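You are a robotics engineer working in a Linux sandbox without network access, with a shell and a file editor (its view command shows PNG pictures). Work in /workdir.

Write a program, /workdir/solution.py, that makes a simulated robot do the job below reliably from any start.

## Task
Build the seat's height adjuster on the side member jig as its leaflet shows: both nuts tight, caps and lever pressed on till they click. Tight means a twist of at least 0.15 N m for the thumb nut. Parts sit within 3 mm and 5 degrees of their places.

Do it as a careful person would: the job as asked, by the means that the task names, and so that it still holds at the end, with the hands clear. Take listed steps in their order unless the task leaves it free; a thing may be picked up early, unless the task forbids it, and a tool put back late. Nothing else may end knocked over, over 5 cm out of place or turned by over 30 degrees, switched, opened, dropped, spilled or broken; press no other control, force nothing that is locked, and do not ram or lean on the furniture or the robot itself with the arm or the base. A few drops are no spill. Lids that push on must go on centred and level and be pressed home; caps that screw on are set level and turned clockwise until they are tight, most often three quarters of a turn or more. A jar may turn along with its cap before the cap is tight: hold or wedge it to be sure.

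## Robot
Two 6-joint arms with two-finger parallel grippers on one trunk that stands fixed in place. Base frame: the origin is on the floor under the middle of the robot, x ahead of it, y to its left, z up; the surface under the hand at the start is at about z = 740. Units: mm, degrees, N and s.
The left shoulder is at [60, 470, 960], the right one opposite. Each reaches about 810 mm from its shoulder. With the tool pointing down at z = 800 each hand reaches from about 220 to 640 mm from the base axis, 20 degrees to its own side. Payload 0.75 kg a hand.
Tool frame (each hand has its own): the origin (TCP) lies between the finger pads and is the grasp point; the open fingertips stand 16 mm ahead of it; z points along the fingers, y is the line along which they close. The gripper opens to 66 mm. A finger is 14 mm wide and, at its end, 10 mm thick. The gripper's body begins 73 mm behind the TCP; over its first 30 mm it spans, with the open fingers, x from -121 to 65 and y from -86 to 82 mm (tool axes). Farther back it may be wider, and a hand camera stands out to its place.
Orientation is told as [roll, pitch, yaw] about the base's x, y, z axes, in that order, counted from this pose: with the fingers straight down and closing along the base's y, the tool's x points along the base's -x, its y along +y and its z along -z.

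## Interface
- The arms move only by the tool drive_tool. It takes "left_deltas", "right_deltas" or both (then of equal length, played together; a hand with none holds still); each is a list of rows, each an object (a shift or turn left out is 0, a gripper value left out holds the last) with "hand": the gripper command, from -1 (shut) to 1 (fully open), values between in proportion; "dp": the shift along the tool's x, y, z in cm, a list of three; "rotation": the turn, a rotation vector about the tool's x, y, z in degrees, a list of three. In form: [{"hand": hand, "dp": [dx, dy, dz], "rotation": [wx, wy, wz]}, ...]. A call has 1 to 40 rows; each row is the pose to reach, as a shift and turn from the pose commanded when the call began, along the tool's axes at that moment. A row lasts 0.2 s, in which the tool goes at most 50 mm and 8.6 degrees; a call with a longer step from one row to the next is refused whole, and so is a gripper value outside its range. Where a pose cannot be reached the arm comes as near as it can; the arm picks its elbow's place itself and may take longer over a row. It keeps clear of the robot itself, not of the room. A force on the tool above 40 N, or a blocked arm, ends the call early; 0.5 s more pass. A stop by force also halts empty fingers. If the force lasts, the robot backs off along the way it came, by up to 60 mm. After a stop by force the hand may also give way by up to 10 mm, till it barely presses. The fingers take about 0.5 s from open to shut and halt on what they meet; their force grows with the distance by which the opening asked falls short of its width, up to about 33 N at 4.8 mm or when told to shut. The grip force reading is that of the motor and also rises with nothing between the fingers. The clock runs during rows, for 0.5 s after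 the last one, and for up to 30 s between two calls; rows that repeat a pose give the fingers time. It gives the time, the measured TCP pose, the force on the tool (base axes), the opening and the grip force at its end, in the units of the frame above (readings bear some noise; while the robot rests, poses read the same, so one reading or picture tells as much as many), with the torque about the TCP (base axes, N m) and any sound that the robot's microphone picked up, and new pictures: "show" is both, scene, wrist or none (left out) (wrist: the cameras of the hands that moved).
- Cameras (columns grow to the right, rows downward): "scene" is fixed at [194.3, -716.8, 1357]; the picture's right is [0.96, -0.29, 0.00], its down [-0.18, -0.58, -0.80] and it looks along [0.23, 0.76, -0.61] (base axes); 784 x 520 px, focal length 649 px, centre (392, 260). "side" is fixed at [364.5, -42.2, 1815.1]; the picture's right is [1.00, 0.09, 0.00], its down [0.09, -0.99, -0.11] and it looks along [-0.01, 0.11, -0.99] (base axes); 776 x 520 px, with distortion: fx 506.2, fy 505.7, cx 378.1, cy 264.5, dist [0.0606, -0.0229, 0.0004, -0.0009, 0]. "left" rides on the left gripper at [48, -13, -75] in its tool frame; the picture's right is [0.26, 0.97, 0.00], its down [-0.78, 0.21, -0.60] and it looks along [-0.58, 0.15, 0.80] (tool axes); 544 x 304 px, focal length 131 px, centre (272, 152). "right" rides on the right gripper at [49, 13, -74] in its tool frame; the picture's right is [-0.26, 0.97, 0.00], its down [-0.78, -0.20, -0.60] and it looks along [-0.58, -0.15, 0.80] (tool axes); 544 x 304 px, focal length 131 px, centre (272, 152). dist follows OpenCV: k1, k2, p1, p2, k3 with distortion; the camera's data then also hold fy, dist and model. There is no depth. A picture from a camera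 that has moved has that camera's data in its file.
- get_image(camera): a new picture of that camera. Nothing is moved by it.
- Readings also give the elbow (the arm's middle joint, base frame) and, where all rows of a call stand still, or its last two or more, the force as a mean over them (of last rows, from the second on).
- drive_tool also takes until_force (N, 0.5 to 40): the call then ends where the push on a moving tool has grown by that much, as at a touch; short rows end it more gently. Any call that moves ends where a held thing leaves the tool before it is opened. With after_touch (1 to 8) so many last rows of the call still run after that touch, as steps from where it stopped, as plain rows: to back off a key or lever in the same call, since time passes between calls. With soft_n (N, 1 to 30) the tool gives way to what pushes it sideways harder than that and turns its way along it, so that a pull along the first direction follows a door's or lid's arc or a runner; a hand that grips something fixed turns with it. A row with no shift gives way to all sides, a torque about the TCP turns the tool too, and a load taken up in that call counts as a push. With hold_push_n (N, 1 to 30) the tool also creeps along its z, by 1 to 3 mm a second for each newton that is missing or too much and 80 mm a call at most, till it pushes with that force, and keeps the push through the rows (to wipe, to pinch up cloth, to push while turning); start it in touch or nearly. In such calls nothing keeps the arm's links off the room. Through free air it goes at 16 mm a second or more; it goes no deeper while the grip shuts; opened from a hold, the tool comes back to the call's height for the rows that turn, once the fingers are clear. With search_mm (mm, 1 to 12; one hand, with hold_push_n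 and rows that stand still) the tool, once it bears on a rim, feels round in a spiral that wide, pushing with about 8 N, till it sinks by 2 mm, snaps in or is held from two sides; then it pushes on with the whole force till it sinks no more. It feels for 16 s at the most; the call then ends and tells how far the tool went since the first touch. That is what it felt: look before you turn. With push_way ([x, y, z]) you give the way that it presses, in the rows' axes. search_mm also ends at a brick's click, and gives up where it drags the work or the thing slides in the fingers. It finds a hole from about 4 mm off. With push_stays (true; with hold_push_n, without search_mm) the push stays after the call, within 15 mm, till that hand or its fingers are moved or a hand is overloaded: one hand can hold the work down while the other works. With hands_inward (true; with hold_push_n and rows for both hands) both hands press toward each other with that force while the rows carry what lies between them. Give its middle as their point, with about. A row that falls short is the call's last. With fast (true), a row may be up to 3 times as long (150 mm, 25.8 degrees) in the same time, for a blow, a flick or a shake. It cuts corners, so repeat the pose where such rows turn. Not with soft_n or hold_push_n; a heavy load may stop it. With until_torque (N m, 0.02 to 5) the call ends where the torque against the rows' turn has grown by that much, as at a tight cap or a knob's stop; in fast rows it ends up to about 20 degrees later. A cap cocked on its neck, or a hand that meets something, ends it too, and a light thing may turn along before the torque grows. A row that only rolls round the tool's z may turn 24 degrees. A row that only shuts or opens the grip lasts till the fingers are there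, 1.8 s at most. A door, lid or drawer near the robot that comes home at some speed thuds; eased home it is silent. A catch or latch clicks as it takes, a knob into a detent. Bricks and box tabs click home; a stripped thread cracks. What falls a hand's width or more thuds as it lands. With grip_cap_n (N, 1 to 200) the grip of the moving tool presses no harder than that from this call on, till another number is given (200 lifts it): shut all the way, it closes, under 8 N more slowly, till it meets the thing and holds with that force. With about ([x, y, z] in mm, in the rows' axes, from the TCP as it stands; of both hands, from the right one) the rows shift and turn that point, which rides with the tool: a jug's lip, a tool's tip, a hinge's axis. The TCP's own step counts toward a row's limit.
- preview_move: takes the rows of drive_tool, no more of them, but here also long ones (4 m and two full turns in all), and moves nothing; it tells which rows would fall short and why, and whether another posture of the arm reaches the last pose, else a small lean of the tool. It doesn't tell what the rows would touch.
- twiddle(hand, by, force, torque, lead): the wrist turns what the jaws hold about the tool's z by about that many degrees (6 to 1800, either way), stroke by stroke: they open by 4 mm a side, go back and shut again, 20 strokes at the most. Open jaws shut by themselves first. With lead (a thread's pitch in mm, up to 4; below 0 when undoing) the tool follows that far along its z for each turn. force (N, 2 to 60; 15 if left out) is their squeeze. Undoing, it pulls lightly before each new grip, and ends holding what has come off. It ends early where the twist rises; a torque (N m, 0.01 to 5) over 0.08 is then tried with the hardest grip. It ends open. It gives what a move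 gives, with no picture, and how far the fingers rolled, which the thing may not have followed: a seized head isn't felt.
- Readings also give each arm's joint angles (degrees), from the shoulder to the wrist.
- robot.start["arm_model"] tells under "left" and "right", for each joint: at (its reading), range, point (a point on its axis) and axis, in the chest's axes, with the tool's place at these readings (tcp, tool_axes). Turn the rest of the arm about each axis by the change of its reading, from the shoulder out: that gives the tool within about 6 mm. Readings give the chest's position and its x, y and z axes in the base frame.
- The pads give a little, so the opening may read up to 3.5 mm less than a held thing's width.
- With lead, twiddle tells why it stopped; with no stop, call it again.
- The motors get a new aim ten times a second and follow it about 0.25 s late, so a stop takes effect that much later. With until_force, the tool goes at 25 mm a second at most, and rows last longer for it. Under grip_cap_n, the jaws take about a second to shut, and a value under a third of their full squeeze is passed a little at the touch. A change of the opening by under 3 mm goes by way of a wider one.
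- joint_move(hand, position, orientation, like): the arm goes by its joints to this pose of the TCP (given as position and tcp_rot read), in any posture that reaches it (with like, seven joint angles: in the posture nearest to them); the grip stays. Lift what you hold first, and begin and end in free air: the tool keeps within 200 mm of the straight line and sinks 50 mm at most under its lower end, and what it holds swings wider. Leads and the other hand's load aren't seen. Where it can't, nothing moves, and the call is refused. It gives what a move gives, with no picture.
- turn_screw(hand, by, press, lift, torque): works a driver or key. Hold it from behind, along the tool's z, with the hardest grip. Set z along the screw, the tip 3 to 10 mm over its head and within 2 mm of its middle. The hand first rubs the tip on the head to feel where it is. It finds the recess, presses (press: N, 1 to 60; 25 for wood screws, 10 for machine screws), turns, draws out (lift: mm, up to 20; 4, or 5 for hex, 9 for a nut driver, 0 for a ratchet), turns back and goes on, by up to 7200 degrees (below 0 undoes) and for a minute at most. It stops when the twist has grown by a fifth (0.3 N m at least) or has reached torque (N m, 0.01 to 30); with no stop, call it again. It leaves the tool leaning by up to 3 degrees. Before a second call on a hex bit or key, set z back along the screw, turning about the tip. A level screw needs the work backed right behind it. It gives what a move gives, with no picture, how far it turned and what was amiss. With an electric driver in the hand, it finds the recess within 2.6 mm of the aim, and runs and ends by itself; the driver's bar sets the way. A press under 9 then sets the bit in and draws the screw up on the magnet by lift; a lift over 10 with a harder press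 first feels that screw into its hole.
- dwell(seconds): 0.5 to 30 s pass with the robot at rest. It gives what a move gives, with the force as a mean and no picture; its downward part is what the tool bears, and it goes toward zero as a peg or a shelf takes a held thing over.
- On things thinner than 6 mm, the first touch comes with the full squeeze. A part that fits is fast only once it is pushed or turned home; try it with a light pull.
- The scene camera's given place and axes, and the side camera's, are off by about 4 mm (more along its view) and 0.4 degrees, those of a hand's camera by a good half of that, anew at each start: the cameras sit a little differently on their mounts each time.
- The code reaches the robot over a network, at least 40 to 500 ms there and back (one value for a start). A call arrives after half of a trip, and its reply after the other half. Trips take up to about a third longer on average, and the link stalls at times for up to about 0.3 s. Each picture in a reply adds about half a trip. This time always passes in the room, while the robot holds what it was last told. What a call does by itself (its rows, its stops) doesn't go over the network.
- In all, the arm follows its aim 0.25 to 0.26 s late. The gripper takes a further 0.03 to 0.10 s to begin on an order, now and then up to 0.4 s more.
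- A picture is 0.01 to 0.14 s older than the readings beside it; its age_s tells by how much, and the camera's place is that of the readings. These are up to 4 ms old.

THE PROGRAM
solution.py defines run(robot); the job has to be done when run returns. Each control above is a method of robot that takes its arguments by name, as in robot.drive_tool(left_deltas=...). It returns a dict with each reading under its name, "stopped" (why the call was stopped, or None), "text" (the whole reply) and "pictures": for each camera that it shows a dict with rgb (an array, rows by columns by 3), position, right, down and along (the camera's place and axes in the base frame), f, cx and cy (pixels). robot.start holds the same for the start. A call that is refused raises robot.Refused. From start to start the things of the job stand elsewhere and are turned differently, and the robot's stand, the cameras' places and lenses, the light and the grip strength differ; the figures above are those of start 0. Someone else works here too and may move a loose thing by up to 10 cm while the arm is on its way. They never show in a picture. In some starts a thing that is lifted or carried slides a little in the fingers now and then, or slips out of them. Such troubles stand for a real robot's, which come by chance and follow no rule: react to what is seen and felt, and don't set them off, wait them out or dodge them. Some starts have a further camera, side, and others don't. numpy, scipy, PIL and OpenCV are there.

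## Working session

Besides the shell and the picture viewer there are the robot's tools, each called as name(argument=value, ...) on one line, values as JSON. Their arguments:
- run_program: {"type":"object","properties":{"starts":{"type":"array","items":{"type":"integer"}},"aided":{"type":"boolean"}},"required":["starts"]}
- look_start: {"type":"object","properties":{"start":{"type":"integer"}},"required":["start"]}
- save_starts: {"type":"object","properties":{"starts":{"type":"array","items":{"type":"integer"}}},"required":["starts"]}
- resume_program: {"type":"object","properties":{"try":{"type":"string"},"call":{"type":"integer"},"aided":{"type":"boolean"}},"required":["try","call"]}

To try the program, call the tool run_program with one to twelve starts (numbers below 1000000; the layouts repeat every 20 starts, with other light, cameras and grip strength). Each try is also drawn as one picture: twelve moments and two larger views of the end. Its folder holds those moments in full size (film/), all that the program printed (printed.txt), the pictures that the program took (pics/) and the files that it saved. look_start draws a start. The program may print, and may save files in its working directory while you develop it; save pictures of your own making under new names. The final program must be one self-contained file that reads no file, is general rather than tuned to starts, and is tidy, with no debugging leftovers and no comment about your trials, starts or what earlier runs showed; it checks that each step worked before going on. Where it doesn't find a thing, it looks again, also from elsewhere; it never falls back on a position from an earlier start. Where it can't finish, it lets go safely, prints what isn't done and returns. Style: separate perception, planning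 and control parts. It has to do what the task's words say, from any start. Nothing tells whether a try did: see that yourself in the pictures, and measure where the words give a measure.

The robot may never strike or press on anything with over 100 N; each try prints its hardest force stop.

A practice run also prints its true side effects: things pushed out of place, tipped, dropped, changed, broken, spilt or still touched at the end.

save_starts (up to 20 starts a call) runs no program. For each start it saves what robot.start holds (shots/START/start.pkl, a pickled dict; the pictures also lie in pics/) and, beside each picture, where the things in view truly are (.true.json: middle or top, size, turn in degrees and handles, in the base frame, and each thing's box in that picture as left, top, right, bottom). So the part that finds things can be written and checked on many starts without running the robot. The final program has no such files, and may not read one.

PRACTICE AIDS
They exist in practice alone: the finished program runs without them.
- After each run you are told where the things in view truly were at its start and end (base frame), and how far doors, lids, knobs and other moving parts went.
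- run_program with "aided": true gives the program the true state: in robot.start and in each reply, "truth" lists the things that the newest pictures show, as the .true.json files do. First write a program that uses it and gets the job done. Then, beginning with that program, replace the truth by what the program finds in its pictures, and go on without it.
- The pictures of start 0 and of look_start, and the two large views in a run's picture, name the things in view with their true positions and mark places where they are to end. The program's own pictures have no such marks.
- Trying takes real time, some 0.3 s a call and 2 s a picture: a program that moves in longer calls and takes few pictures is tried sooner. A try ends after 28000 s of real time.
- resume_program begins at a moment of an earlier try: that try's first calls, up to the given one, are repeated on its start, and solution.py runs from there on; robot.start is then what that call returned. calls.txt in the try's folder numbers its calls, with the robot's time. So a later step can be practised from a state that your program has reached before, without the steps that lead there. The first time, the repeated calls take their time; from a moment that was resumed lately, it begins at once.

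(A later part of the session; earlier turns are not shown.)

View /workdir/v/a.png

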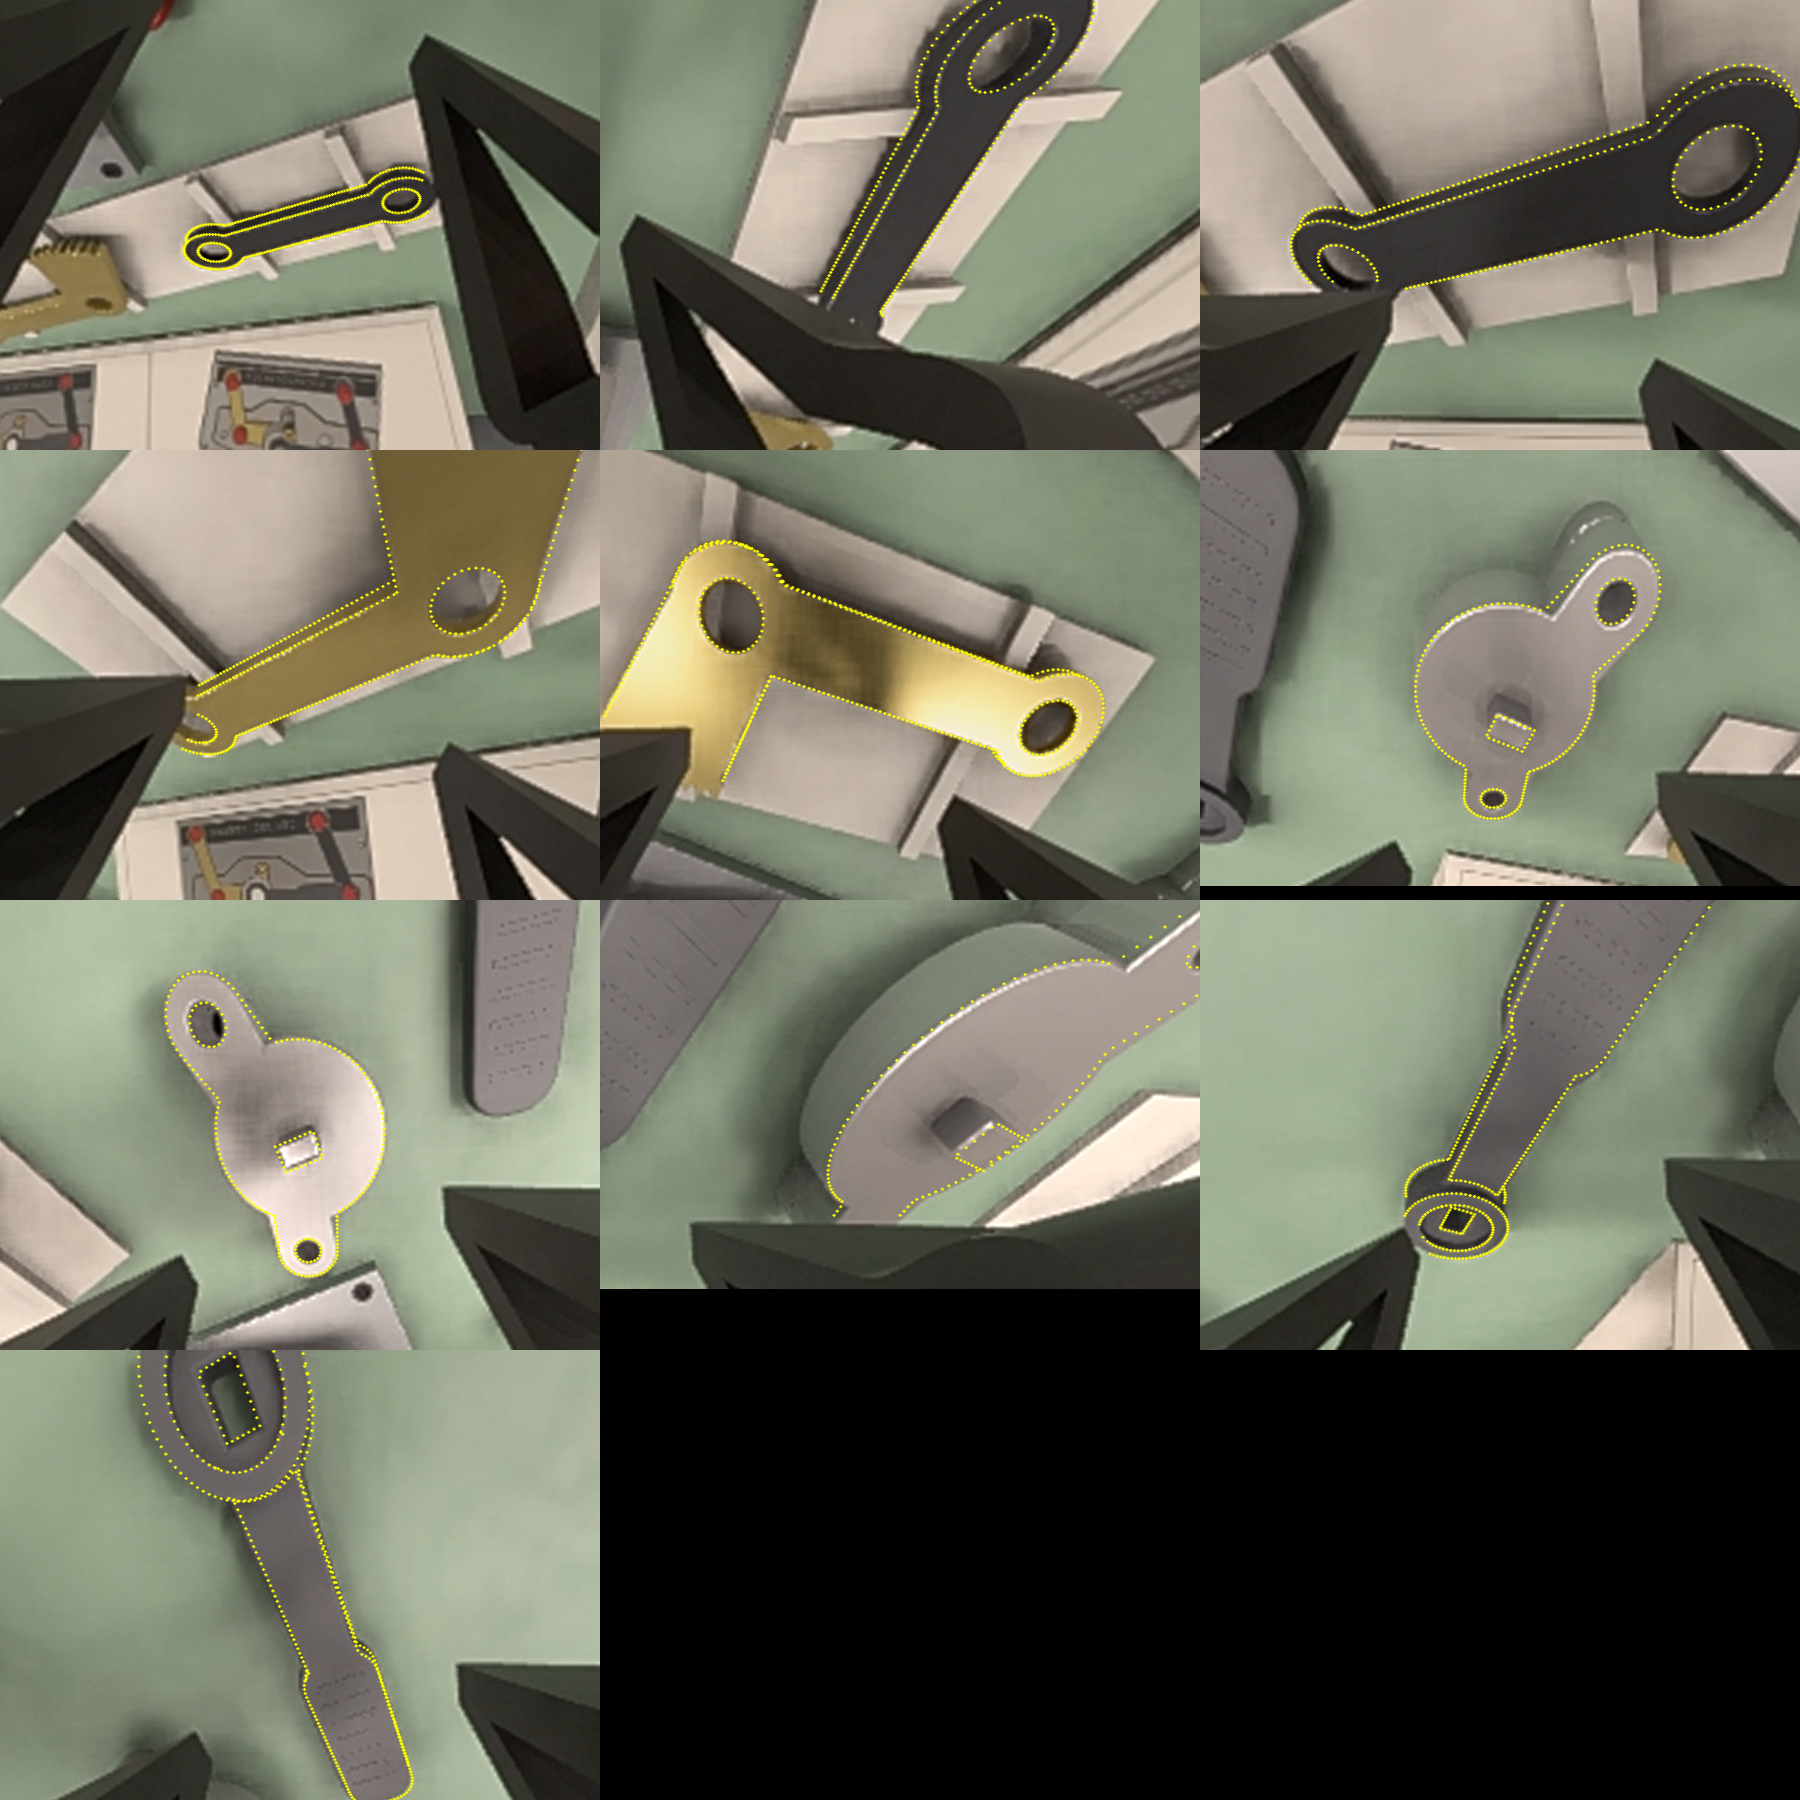

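```bash
cd /workdir; ls; wc -l src/*.py *.py; cat src/s0_common.py src/s1_shapes.py
```

```text
ba.pkl
ba.py
ba2.pkl
base.py
build.py
cal8.pkl
core.py
dev.py
dv.py
fing.py
fing2.py
fitlib.py
fr1.py
jigfit.py
jigs.pkl
kin1.pkl
kin1.py
kin2.py
kin3.py
lay.py
mont.py
pfit.py
pics
pins.py
pins2.py
rect.py
runs
shots
solution.py
src
start0
t1.py
t2.py
t3.py
t4.py
t5.py
t6.py
t7.py
t8.py
v
v7.pkl
x1.py
x2.py
   140 src/s0_common.py
   126 src/s1_shapes.py
   191 src/s2_vision.py
    77 src/s3_find.py
    30 src/s4_plan.py
   165 src/s5_control.py
    40 ba.py
    81 base.py
     5 build.py
   729 core.py
    19 dev.py
    45 dv.py
    66 fing.py
    67 fing2.py
    76 fitlib.py
    17 fr1.py
    42 jigfit.py
    16 kin1.py
    10 kin2.py
    31 kin3.py
    21 lay.py
    13 mont.py
    57 pfit.py
    26 pins.py
    24 pins2.py
    16 rect.py
   792 solution.py
    20 t1.py
    15 t2.py
    15 t3.py
     9 t4.py
    39 t5.py
    30 t6.py
    12 t7.py
    23 t8.py
    45 x1.py
    40 x2.py
  3170 total
"""Builds the seat height adjuster on the side member jig, as its leaflet shows.

Perception  finds the jig and the parts in the hand cameras' pictures, and calibrates the
            arms against the jig.
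Planning    chooses the hand, the grasp and the way for each part.
Control     moves the soft arms and works the grippers.
The job     takes the leaflet's steps in their order and checks each one.

Lengths are in mm and angles in radians. A pose is a 4 x 4 matrix; a twist is a shift followed
by a rotation vector.
"""
from dataclasses import dataclass, field

import cv2
import numpy as np
from scipy.spatial.transform import Rotation

DEG = np.pi / 180
SIDES = ("left", "right")
TABLE_Z = 740.0
TOOL_DOWN = np.diag([-1.0, 1.0, -1.0])


class Trouble(Exception):
    """A step did not work as planned."""


# ======================================================================================
# Geometry
# ======================================================================================

def turn(vector):
    return cv2.Rodrigues(np.asarray(vector, float))[0]


def pose(position=(0, 0, 0), axes=np.eye(3)):
    matrix = np.eye(4)
    matrix[:3, :3], matrix[:3, 3] = axes, position
    return matrix


def level_pose(x, y, z, yaw=0.0):
    return pose((x, y, z), turn((0, 0, yaw)))


def inverse(matrix):
    return pose(-matrix[:3, :3].T @ matrix[:3, 3], matrix[:3, :3].T)


def carry(matrix, points):
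    return np.asarray(points, float) @ matrix[:3, :3].T + matrix[:3, 3]


def raised(matrix, height):
    return pose((0, 0, height)) @ matrix


def twisted(matrix, twist):
    """The pose after a twist along its own axes."""
    return matrix @ pose(twist[:3], turn(twist[3:]))


def twist_between(first, second):
    step = inverse(first) @ second
    return np.r_[step[:3, 3], Rotation.from_matrix(step[:3, :3]).as_rotvec()]


def adjoint(matrix):
    """Maps twists from the frame of a pose to the frame that the pose is given in."""
    axes = matrix[:3, :3]
    return np.block([[axes, np.cross(matrix[:3, 3], axes.T).T], [np.zeros((3, 3)), axes]])


def yaw_of(matrix):
    return np.arctan2(matrix[1, 0], matrix[0, 0])


def wrapped(angle):
    return (angle + np.pi) % (2 * np.pi) - np.pi


def unit(vectors):
    return vectors / (np.linalg.norm(vectors, axis=-1, keepdims=True) + 1e-12)


def spread(shift, angle):
    """Covariance of a twist from its standard deviations in mm and degrees."""
    return np.diag(np.r_[np.ones(3) * shift, np.ones(3) * np.asarray(angle) * DEG] ** 2)


def read_pose(reply, side):
    axes = Rotation.from_euler("xyz", reply[side + "_tcp_rot"], degrees=True).as_matrix()
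    return pose(reply[side + "_position"], axes @ TOOL_DOWN)


class Kinematics:
    """An arm with a ball wrist. Joints: waist, shoulder, elbow, forearm, pitch, roll."""

    def __init__(self, start, side):
        model = start["arm_model"][side]
        points = np.array(model["point"]) + np.round(start["chest position"])
        self.shoulder = points[1]
        self.upper_arm = np.linalg.norm(points[3] - points[1])
        self.forearm = np.linalg.norm(points[5] - points[3])
        self.hand = np.linalg.norm(np.subtract(model["tcp"], model["point"][5]))

    def frames(self, joints):
        """The tool's pose, and the twist that each joint gives, in the base frame."""
        axes, point, twists = np.eye(3), self.shoulder, []
        lengths = (0, self.upper_arm, self.forearm, 0, self.hand, 0)
        for angle, axis, length in zip(joints, (2, 1, 1, 2, 1, 2), lengths):
            twists.append((point, axes[:, axis]))
            axes = axes @ turn(np.eye(3)[axis] * angle)
            point = point + length * axes[:, 2]
        points, directions = np.swapaxes(twists, 0, 1)
        return pose(point, axes), np.vstack([np.cross(points, directions).T, directions.T])

    def tool(self, joints):
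        return self.frames(joints)[0]

    def wrist(self, tool):
        """From the shoulder to the wrist."""
        return tool[:3, 3] - self.hand * tool[:3, 2] - self.shoulder

    def joints(self, tool):
        """The elbow-up posture for a pose; beyond its reach the arm is stretched toward it."""
        x, y, z = wrist = self.wrist(tool)
        a, b, span = self.upper_arm, self.forearm, np.linalg.norm(wrist)
        waist, slope = np.arctan2(y, x), np.arctan2(np.hypot(x, y), z)
        upper = slope - np.arccos(min(1, (a * a + span * span - b * b) / (2 * a * span)))
        lower = slope + np.arccos(min(1, (b * b + span * span - a * a) / (2 * b * span)))
        rest = turn((0, -lower, 0)) @ turn((0, 0, -waist)) @ tool[:3, :3]
        return np.array([waist, upper, lower - upper, np.arctan2(rest[1, 2], rest[0, 2]),
                         np.arccos(np.clip(rest[2, 2], -1, 1)),
                         np.arctan2(rest[2, 1], -rest[2, 0])])

    def leverage(self, joints):
        """The wrist's distance ahead of the shoulder and of the elbow, in half metres."""
        outer = self.forearm * np.sin(joints[1] + joints[2])
        return np.array([outer + self.upper_arm * np.sin(joints[1]), outer]) / 500


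# ======================================================================================
# Perception: shapes of the jig, the parts and the fingers
# ======================================================================================

def disc(x, y, radius, first=0, last=360):
    angles = np.linspace(first, last, 48, endpoint=last - first < 360) * DEG
    return np.c_[x + radius * np.cos(angles), y + radius * np.sin(angles)]


def box(x0, x1, y0, y1):
    return np.array([(x0, y0), (x1, y0), (x1, y1), (x0, y1)], float)


def along_outline(outline, spacing):
    """Evenly spaced points on a closed outline, and its direction at each."""
    sides = np.roll(outline, -1, axis=0) - outline
    ends = np.r_[0, np.cumsum(np.linalg.norm(sides, axis=1))]
    count = max(8, int(ends[-1] / spacing))
    places = (np.arange(count) + 0.5) * ends[-1] / count
    index = np.searchsorted(ends, places) - 1
    directions = unit(sides[index])
    return outline[index] + directions * (places - ends[index])[:, None], directions


class Shape:
    """Flat-topped layers on a common foot: a height map, and points on the edges to look for.

    A layer is (outline, top, edges); a later one replaces the earlier ones where it lies.
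    edges names the ends of its wall that show in a picture: "rim", "foot" or both.
    """
    CELL = 0.25

    def __init__(self, layers, spacing=2.0):
        outlines = np.vstack([layer[0] for layer in layers])
        self.corner = outlines.min(0) - 2
        size = np.ceil((outlines.max(0) + 2 - self.corner) / self.CELL).astype(int)
        self.heights = np.zeros(size[::-1], np.float32)
        for outline, top, _ in layers:
            cells = np.round((outline - self.corner) / self.CELL * 16).astype(np.int32)
            cv2.fillPoly(self.heights, [cells], float(top), shift=4)
        self.core = cv2.erode(self.heights, np.ones((5, 5)))
        self.top = float(self.heights.max())
        points, directions = [], []
        for outline, _, edges in layers:
            places, ways = along_outline(np.asarray(outline, float), spacing)
            beside = [self.height_at(places + step * ways[:, ::-1] * (1, -1))
                      for step in (-0.4, 0.4)]
            low, high = np.sort(beside, axis=0)
            wall = high > low + 0.1
            for name, level in (("rim", high), ("foot", low)):
                if name in edges:
                    points.append(np.c_[places, level][wall])
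                    directions.append(np.c_[ways, 0 * level][wall])
        self.points, self.directions = np.vstack(points), np.vstack(directions)

    def height_at(self, places, heights=None):
        cells = np.round((places[..., :2] - self.corner) / self.CELL).astype(int)
        rows, columns = self.heights.shape
        heights = self.heights if heights is None else heights
        return heights[cells[..., 1].clip(0, rows - 1), cells[..., 0].clip(0, columns - 1)]

    def hides(self, points, eye):
        """Which points lie behind the shape as seen from the eye, all in the shape's frame."""
        levels = np.arange(0.5, self.top, 1.0)
        share = (levels - points[:, 2:]) / np.maximum(eye[2] - points[:, 2:], 1)
        places = points[:, None] + share[..., None] * (eye - points)[:, None]
        return ((self.height_at(places, self.core) > levels) & (share > 0)).any(1)


# The jig's frame: origin on the table under its middle, x away from the rail, y to the front pivot.
BASE_TOP = 10.0
MEMBER_TOP = BASE_TOP + 16
PIN_TOP = MEMBER_TOP + 20
STUD_TOP = MEMBER_TOP + 40
REAR_PIN, FRONT_PIN = (30, -85), (30, 115)
REAR_RAIL_PIN, FRONT_RAIL_PIN = (-65, -115), (-65, 85)
STUDS = ((66, -6), (-6, -6))
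MEMBER_OUTLINE = np.array([
    (8.7, 145.9), (4.3, 60.5), (-23.7, 20.4), (-23.7, -41.3), (-2.2, -71.0), (-2.0, -129.7),
    (61.2, -129.6), (83.7, -60.4), (83.7, 30.8), (66.0, 70.4), (57.5, 146.1)])


def jig_shape():
    layers = [(box(-89.5, 89.5, -149.6, 149.6), BASE_TOP, "rim"),
              (box(-79.8, -50.3, -145.1, 139.9), MEMBER_TOP - 0.4, "rim"),
              (MEMBER_OUTLINE, MEMBER_TOP - 0.2, "rim"),
              (disc(35.8, 61.9, 10.9), BASE_TOP, "rim"),
              (disc(45.9, -112.1, 5.9), BASE_TOP, "rim")]
    layers += [(disc(x, y, 4.7), BASE_TOP + 0.55, "rim") for x in (-32, 82) for y in (-140, 140)]
    layers += [(box(-69, -61, y - 2.5, y + 2.5), MEMBER_TOP - 0.2, "rim")
               for y in range(-85, 48, 11)]
    for pin in (REAR_RAIL_PIN, FRONT_RAIL_PIN):
        layers += [(disc(*pin, 11.7), MEMBER_TOP + 2, "rim"), (disc(*pin, 8), MEMBER_TOP + 9, "")]
    for pin in (REAR_PIN, FRONT_PIN, REAR_RAIL_PIN, FRONT_RAIL_PIN):
        layers += [(disc(*pin, 5), PIN_TOP - 2, ""), (disc(*pin, 3.3), PIN_TOP, "rim")]
    for stud in STUDS:
        layers += [(disc(*stud, 4), STUD_TOP - 1, ""), (disc(*stud, 2.9), STUD_TOP, "rim")]
    return Shape(layers, spacing=3.5)


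JIG = jig_shape()
FINGERTIP_Z = 17.5
CAMERA_PLACE = {"left": (47.65, -12.6, -74.25), "right": (47.65, 12.6, -74.25)}


class Fingers:
    """The fingers at one opening, in the tool's frame: their outline's edges, and their bulk."""

    def __init__(self, gap):
        face = gap / 2 + 0.16
        tip, heel = (7.78, face, FINGERTIP_Z), (-1.82, face, FINGERTIP_Z)
        back = (7.78, face + 2.33, FINGERTIP_Z)
        lines = ((tip, heel, 5, 0.8), (heel, (-18.09, face + 4.33, -30), 16, 0.8),
                 (back, (15.64, face + 17.81, -20), 12, 0.55))
        points = np.vstack([np.add(a, np.subtract(b, a) * np.linspace(1 / n, end, n)[:, None])
                            for a, b, n, end in lines])
        ways = np.vstack([np.tile(unit(np.subtract(b, a)), (n, 1)) for a, b, n, _ in lines])
        self.points = np.vstack([points, points * (1, -1, 1)])
        self.directions = np.vstack([ways, ways * (1, -1, 1)])
        blade = np.array([tip, heel, back, (-29, face + 7, -60), (20, face + 4, -40),
                          (20, face + 27, -42), (-29, face + 28, -60)])
        drum = np.array([(x, face + y, z) for y in (4, 42) for x, z in
                         ((28, -47), (23, -38), (5, -37), (-45, -70), (28, -66))])
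        self.hulls = [hull * (1, sign, 1) for hull in (blade, drum) for sign in (1, -1)]
```

```bash
cd /workdir; cat src/s2_vision.py src/s3_find.py
```

```text
# ======================================================================================
# Perception: pictures, and fitting shapes to them
# ======================================================================================

@dataclass
class Fit:
    """A shape's pose in a camera's frame, and what the picture's edges say of it."""
    pose: np.ndarray
    seen: int = 0
    agreement: float = 0.0
    information: np.ndarray = field(default_factory=lambda: np.zeros((6, 6)))
    pull: np.ndarray = field(default_factory=lambda: np.zeros(6))


class View:
    """A hand camera's picture, with the joints that were read beside it."""
    EDGE_NOISE = 0.6

    def __init__(self, picture, side, joints, gap):
        self.rgb, self.side, self.joints, self.gap = picture["rgb"], side, joints, gap
        self.focal = picture["f"]
        self.centre = np.array([picture["cx"], picture["cy"]]) - 0.5
        red, green, blue = np.moveaxis(self.rgb.astype(np.float32), 2, 0)
        self.channels = np.dstack([0.3 * red + 0.59 * green + 0.11 * blue,
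                                   0.7 * (red - green), 0.5 * (blue - green)])
        self.covered = np.zeros(self.rgb.shape[:2], np.uint8)
        self.camera = None

    def pixels(self, points):
        return self.focal * points[..., :2] / np.maximum(points[..., 2:], 3) + self.centre

    def cover_fingers(self, mount):
        for hull in Fingers(self.gap).hulls:
            corners = np.round(self.pixels(carry(inverse(mount), hull))).astype(np.int32)
            cv2.fillConvexPoly(self.covered, cv2.convexHull(corners), 1)
        self.covered = cv2.dilate(self.covered, np.ones((5, 5)))

    def shows(self, points):
        """Which points of the camera's frame lie in the picture and beside the fingers."""
        size = np.array(self.covered.shape[::-1])
        places = np.round(self.pixels(points)).astype(int)
        inside = (points[..., 2] > 10) & ((places > 2) & (places < size - 3)).all(-1)
        places = places.clip(0, size - 1)
        return inside & (self.covered[places[..., 1], places[..., 0]] == 0)

    def nearest_edges(self, places, normals, reach):
        """The way along each normal to the likeliest edge, and whether there is one."""
        steps = np.arange(-reach - 1, reach + 1.01, 0.5)
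        profile = 0
        for aside in (-1, 0, 1):
            line = (places + aside * normals[:, ::-1] * (-1, 1))[:, None]
            line = (line + normals[:, None] * steps[:, None]).astype(np.float32)
            profile = profile + cv2.remap(self.channels, line[..., 0], line[..., 1],
                                          cv2.INTER_CUBIC, borderMode=cv2.BORDER_REPLICATE) / 3
        slope = np.linalg.norm(profile[:, 2:] - profile[:, :-2], axis=2)
        before, here, after, steps = slope[:, :-2], slope[:, 1:-1], slope[:, 2:], steps[2:-2]
        score = np.minimum(here, 40) ** 0.7 * np.exp(-0.5 * (steps / (0.6 * reach)) ** 2)
        score *= (here >= after) & (here > before) & (here > 4)
        best = (np.arange(len(places)), score.argmax(1))
        bend = np.minimum(before[best] - 2 * here[best] + after[best], -1e-6)
        return steps[best[1]] + 0.25 * (before[best] - after[best]) / bend, score[best] > 0

    def visible(self, shape, at, others=()):
        if isinstance(shape, Fingers):
            return np.ones(len(shape.points), bool)
        keep = self.shows(points := carry(at, shape.points))
        for other, other_at in [(shape, at), *others]:
            back = inverse(other_at)
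            keep[keep] = ~other.hides(carry(back, points[keep]), back[:3, 3])
        return keep

    def fit(self, shape, expected, covariance, reaches=(4, 3, 2, 1.5), others=(), first=None):
        """Moves a shape from its expected pose onto the edges; others may hide it."""
        at, prior = expected if first is None else first, np.linalg.inv(covariance)
        for reach in reaches:
            keep = self.visible(shape, at, others)
            if keep.sum() < 8:
                return Fit(expected)
            points = shape.points[keep]
            places = self.pixels(carry(at, points))
            ways = unit(self.pixels(carry(at, points + 0.1 * shape.directions[keep])) - places)
            normals = ways[:, ::-1] * (1, -1)
            distances, found = self.nearest_edges(places, normals, reach)
            goals = (places * normals).sum(1) + distances
            for softness in (0.6, 0.35, 0.25, 0.25):
                seen = carry(at, points)
                flat = seen[:, :2] / seen[:, 2:]
                misses = goals - ((self.focal * flat + self.centre) * normals).sum(1)
                slopes = np.c_[normals, -(flat * normals).sum(1)] * self.focal / seen[:, 2:]
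                slopes = slopes @ at[:3, :3]
                slopes = np.c_[slopes, np.cross(points, slopes)]
                weights = found / (self.EDGE_NOISE * (1 + (misses / (softness * reach)) ** 2)) ** 2
                information = slopes.T @ (slopes * weights[:, None])
                pull = slopes.T @ (weights * misses)
                step = np.linalg.solve(information + prior,
                                       pull - prior @ twist_between(expected, at))
                at = twisted(at, step)
        agreement = (found & (abs(misses) < 0.7)).mean()
        return Fit(at, len(points), agreement, information, pull - information @ step)


class Calibration:
    """How the arms and their cameras truly stand, and where the jig is, from all views so far.

    For each arm: six joint offsets, the sag of shoulder and elbow, and the twist of the camera
    on its mount. For the jig: x, y, z and yaw.
    """
    ARM_SPREAD = np.r_[np.full(6, 2 * DEG), 0.7 * DEG, 1.0 * DEG, [2.0] * 3, [0.25 * DEG] * 3]
    ARM_USUAL = np.r_[np.zeros(6), 1.0 * DEG, -1.0 * DEG, np.zeros(6)]
    JIG_SPREAD = np.array([200, 200, 10, 10 * DEG])
    UNMODELLED = spread(0.25, 0.07)

    def __init__(self, start, kinematics):
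        self.kinematics = kinematics
        self.usual = np.r_[self.ARM_USUAL, self.ARM_USUAL, 390, 0, TABLE_Z, 0]
        self.prior = np.diag(np.r_[self.ARM_SPREAD, self.ARM_SPREAD, self.JIG_SPREAD] ** -2.0)
        self.values, self.covariance = self.usual.copy(), np.linalg.inv(self.prior)
        self.sightings, self.mounts = [], {}
        for side in SIDES:
            picture = start["pictures"][side]
            axes = np.transpose([picture[name] for name in ("right", "down", "along")])
            axes = Rotation.from_matrix(read_pose(start, side)[:3, :3].T @ axes).as_matrix()
            self.mounts[side] = pose(CAMERA_PLACE[side], axes)

    @staticmethod
    def span(side):
        first = 14 * SIDES.index(side)
        return slice(first, first + 14)

    @property
    def jig(self):
        return level_pose(*self.values[-4:])

    def mount(self, side):
        return twisted(self.mounts[side], self.values[self.span(side)][8:])

    def true_joints(self, side, joints):
        values = self.values[self.span(side)]
        sag = values[6:8] * self.kinematics[side].leverage(joints)
        return joints + values[:6] + np.r_[0, sag, 0, 0, 0]

    def tool(self, side, joints):
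        """Where the tool truly is at these readings."""
        return self.kinematics[side].tool(self.true_joints(side, joints))

    def readings(self, side, tool):
        """The joint readings at which the tool truly has this pose."""
        wanted = joints = self.kinematics[side].joints(tool)
        for _ in range(3):
            joints = joints + wanted - self.true_joints(side, joints)
        return joints

    def predict(self, side, joints=None):
        """The jig's pose in the camera (without joints: the tool's), and its slopes."""
        mount, slopes = self.mount(side), np.zeros((6, len(self.values)))
        arm, at = slopes[:, self.span(side)], inverse(mount)
        if joints is not None:
            kinematics, jig = self.kinematics[side], self.jig
            tool, twists = kinematics.frames(self.true_joints(side, joints))
            at = inverse(tool @ mount) @ jig
            arm[:, :6] = -adjoint(inverse(jig)) @ twists
            arm[:, 6:8] = arm[:, 1:3] * kinematics.leverage(joints)
            slopes[:3, -4:-1], slopes[5, -1] = jig[:3, :3].T, 1
        arm[:, 8:] = -adjoint(inverse(at))
        return at, slopes

    def wobble(self, side, at):
        """What the model misses in one view, as a covariance of the twist of a thing seen."""
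        into = adjoint(inverse(self.mount(side) @ at))
        return into @ self.UNMODELLED @ into.T

    def expect(self, side, joints=None):
        at, slopes = self.predict(side, joints)
        return at, slopes @ self.covariance @ slopes.T + self.wobble(side, at)

    def add(self, side, joints, fit):
        blur = np.eye(6) + fit.information @ self.wobble(side, fit.pose)
        self.sightings.append((side, joints, fit.pose, np.linalg.solve(blur, fit.information),
                               np.linalg.solve(blur, fit.pull)))
        for _ in range(3 if len(self.sightings) < 16 else 1):
            information, pull = self.prior.copy(), self.prior @ (self.usual - self.values)
            for side, joints, seen, weight, own_pull in self.sightings:
                at, slopes = self.predict(side, joints)
                miss = twist_between(at, seen)
                trust = 1 / (1 + miss @ weight @ miss / 40) if len(self.sightings) > 16 else 1
                information += trust * slopes.T @ weight @ slopes
                pull += trust * slopes.T @ (weight @ miss + own_pull)
            self.covariance = np.linalg.inv(information)
            self.values = self.values + self.covariance @ pull


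# ======================================================================================
# Perception: finding things by colour
# ======================================================================================

class Plan:
    """A picture as seen from straight above, true to scale at one height.

    Colours are logarithms relative to the table's: shade, and tints toward red and blue.
    """

    def __init__(self, view, height, area, cell):
        x0, x1, y0, y1 = area
        self.corner, self.cell = np.array([x0, y0], float), cell
        x, y = np.meshgrid(np.arange(x0, x1, cell), np.arange(y0, y1, cell))
        self.places = np.dstack([x, y])
        points = carry(inverse(view.camera), np.dstack([x, y, 0 * x + height]))
        self.valid = view.shows(points)
        pixels = view.pixels(points).astype(np.float32)
        colours = cv2.remap(relative_colours(view), pixels[..., 0], pixels[..., 1],
                            cv2.INTER_LINEAR)
        self.shade, self.red, self.blue = np.moveaxis(colours, 2, 0)
        self.table = np.hypot(self.red, self.blue) < 0.09

    def stamp(self, outlines, yaw, radius):
        """A square mask with the turned outlines filled in."""
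        half = int(radius / self.cell)
        mask = np.zeros((2 * half + 1, 2 * half + 1), np.float32)
        for outline in outlines:
            cells = outline @ turn((0, 0, yaw))[:2, :2].T / self.cell + half
            cv2.fillPoly(mask, [np.round(cells * 16).astype(np.int32)], 1.0, shift=4)
        return mask

    def vote(self, evidence, stamp):
        """For each place of the stamp, the share of it that agrees less the share that does not."""
        signed = np.where(self.valid, 2 * evidence.astype(np.float32) - 1, 0).astype(np.float32)
        return cv2.filter2D(signed, -1, stamp / stamp.sum(), borderType=cv2.BORDER_CONSTANT)


def relative_colours(view):
    red, green, blue = np.moveaxis(np.log(view.rgb.astype(np.float32) + 4), 2, 0)
    colours = np.dstack([green, red - green, blue - green])
    samples = colours[::3, ::3][(view.covered[::3, ::3] == 0) & (green[::3, ::3] > 4)]
    greenness = -samples[:, 1] - samples[:, 2]
    green_enough = (greenness > 0.18) & (greenness < 0.5) & (samples[:, 1] < 0.08)
    table = np.median(samples[green_enough] if green_enough.any() else samples, axis=0)
    return colours - table


def jig_guesses(view):
    """Likely poses of the jig: a grey plate on the green table, with a dark rail."""
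    plan = Plan(view, TABLE_Z + BASE_TOP, (220, 580, -420, 420), 3.0)
    guesses = []
    for yaw in np.arange(-9, 10, 3) * DEG:
        plate = plan.stamp([box(-88, 88, -148, 148)], yaw, 210)
        border = plan.stamp([box(-104, 104, -168, 168)], yaw, 210) - plate
        rail = plan.stamp([box(-78, -54, -140, 140)], yaw, 210)
        score = (plan.vote(~plan.table, plate) + plan.vote(plan.table, border)
                 + 0.5 * plan.vote(plan.shade < -0.45, rail))
        best = np.unravel_index(score.argmax(), score.shape)
        guesses.append((score[best], level_pose(*plan.places[best], TABLE_Z, yaw)))
    return [guess for _, guess in sorted(guesses, key=lambda pair: -pair[0])]


def first_jig_fit(view, expected, covariance):
    """The best fit of the jig where the camera's place is only roughly known."""
    best = Fit(expected)
    for guess in jig_guesses(view)[:4]:
        for height in (0, -12, 12):
            first = inverse(view.camera) @ raised(guess, height)
            fit = view.fit(JIG, first, covariance, (12, 10, 8, 5, 3, 2, 1.5))
            if fit.agreement * fit.seen > best.agreement * best.seen:
                best = fit
            if best.agreement > 0.88 and best.seen > 350:
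                return best
    return best
```

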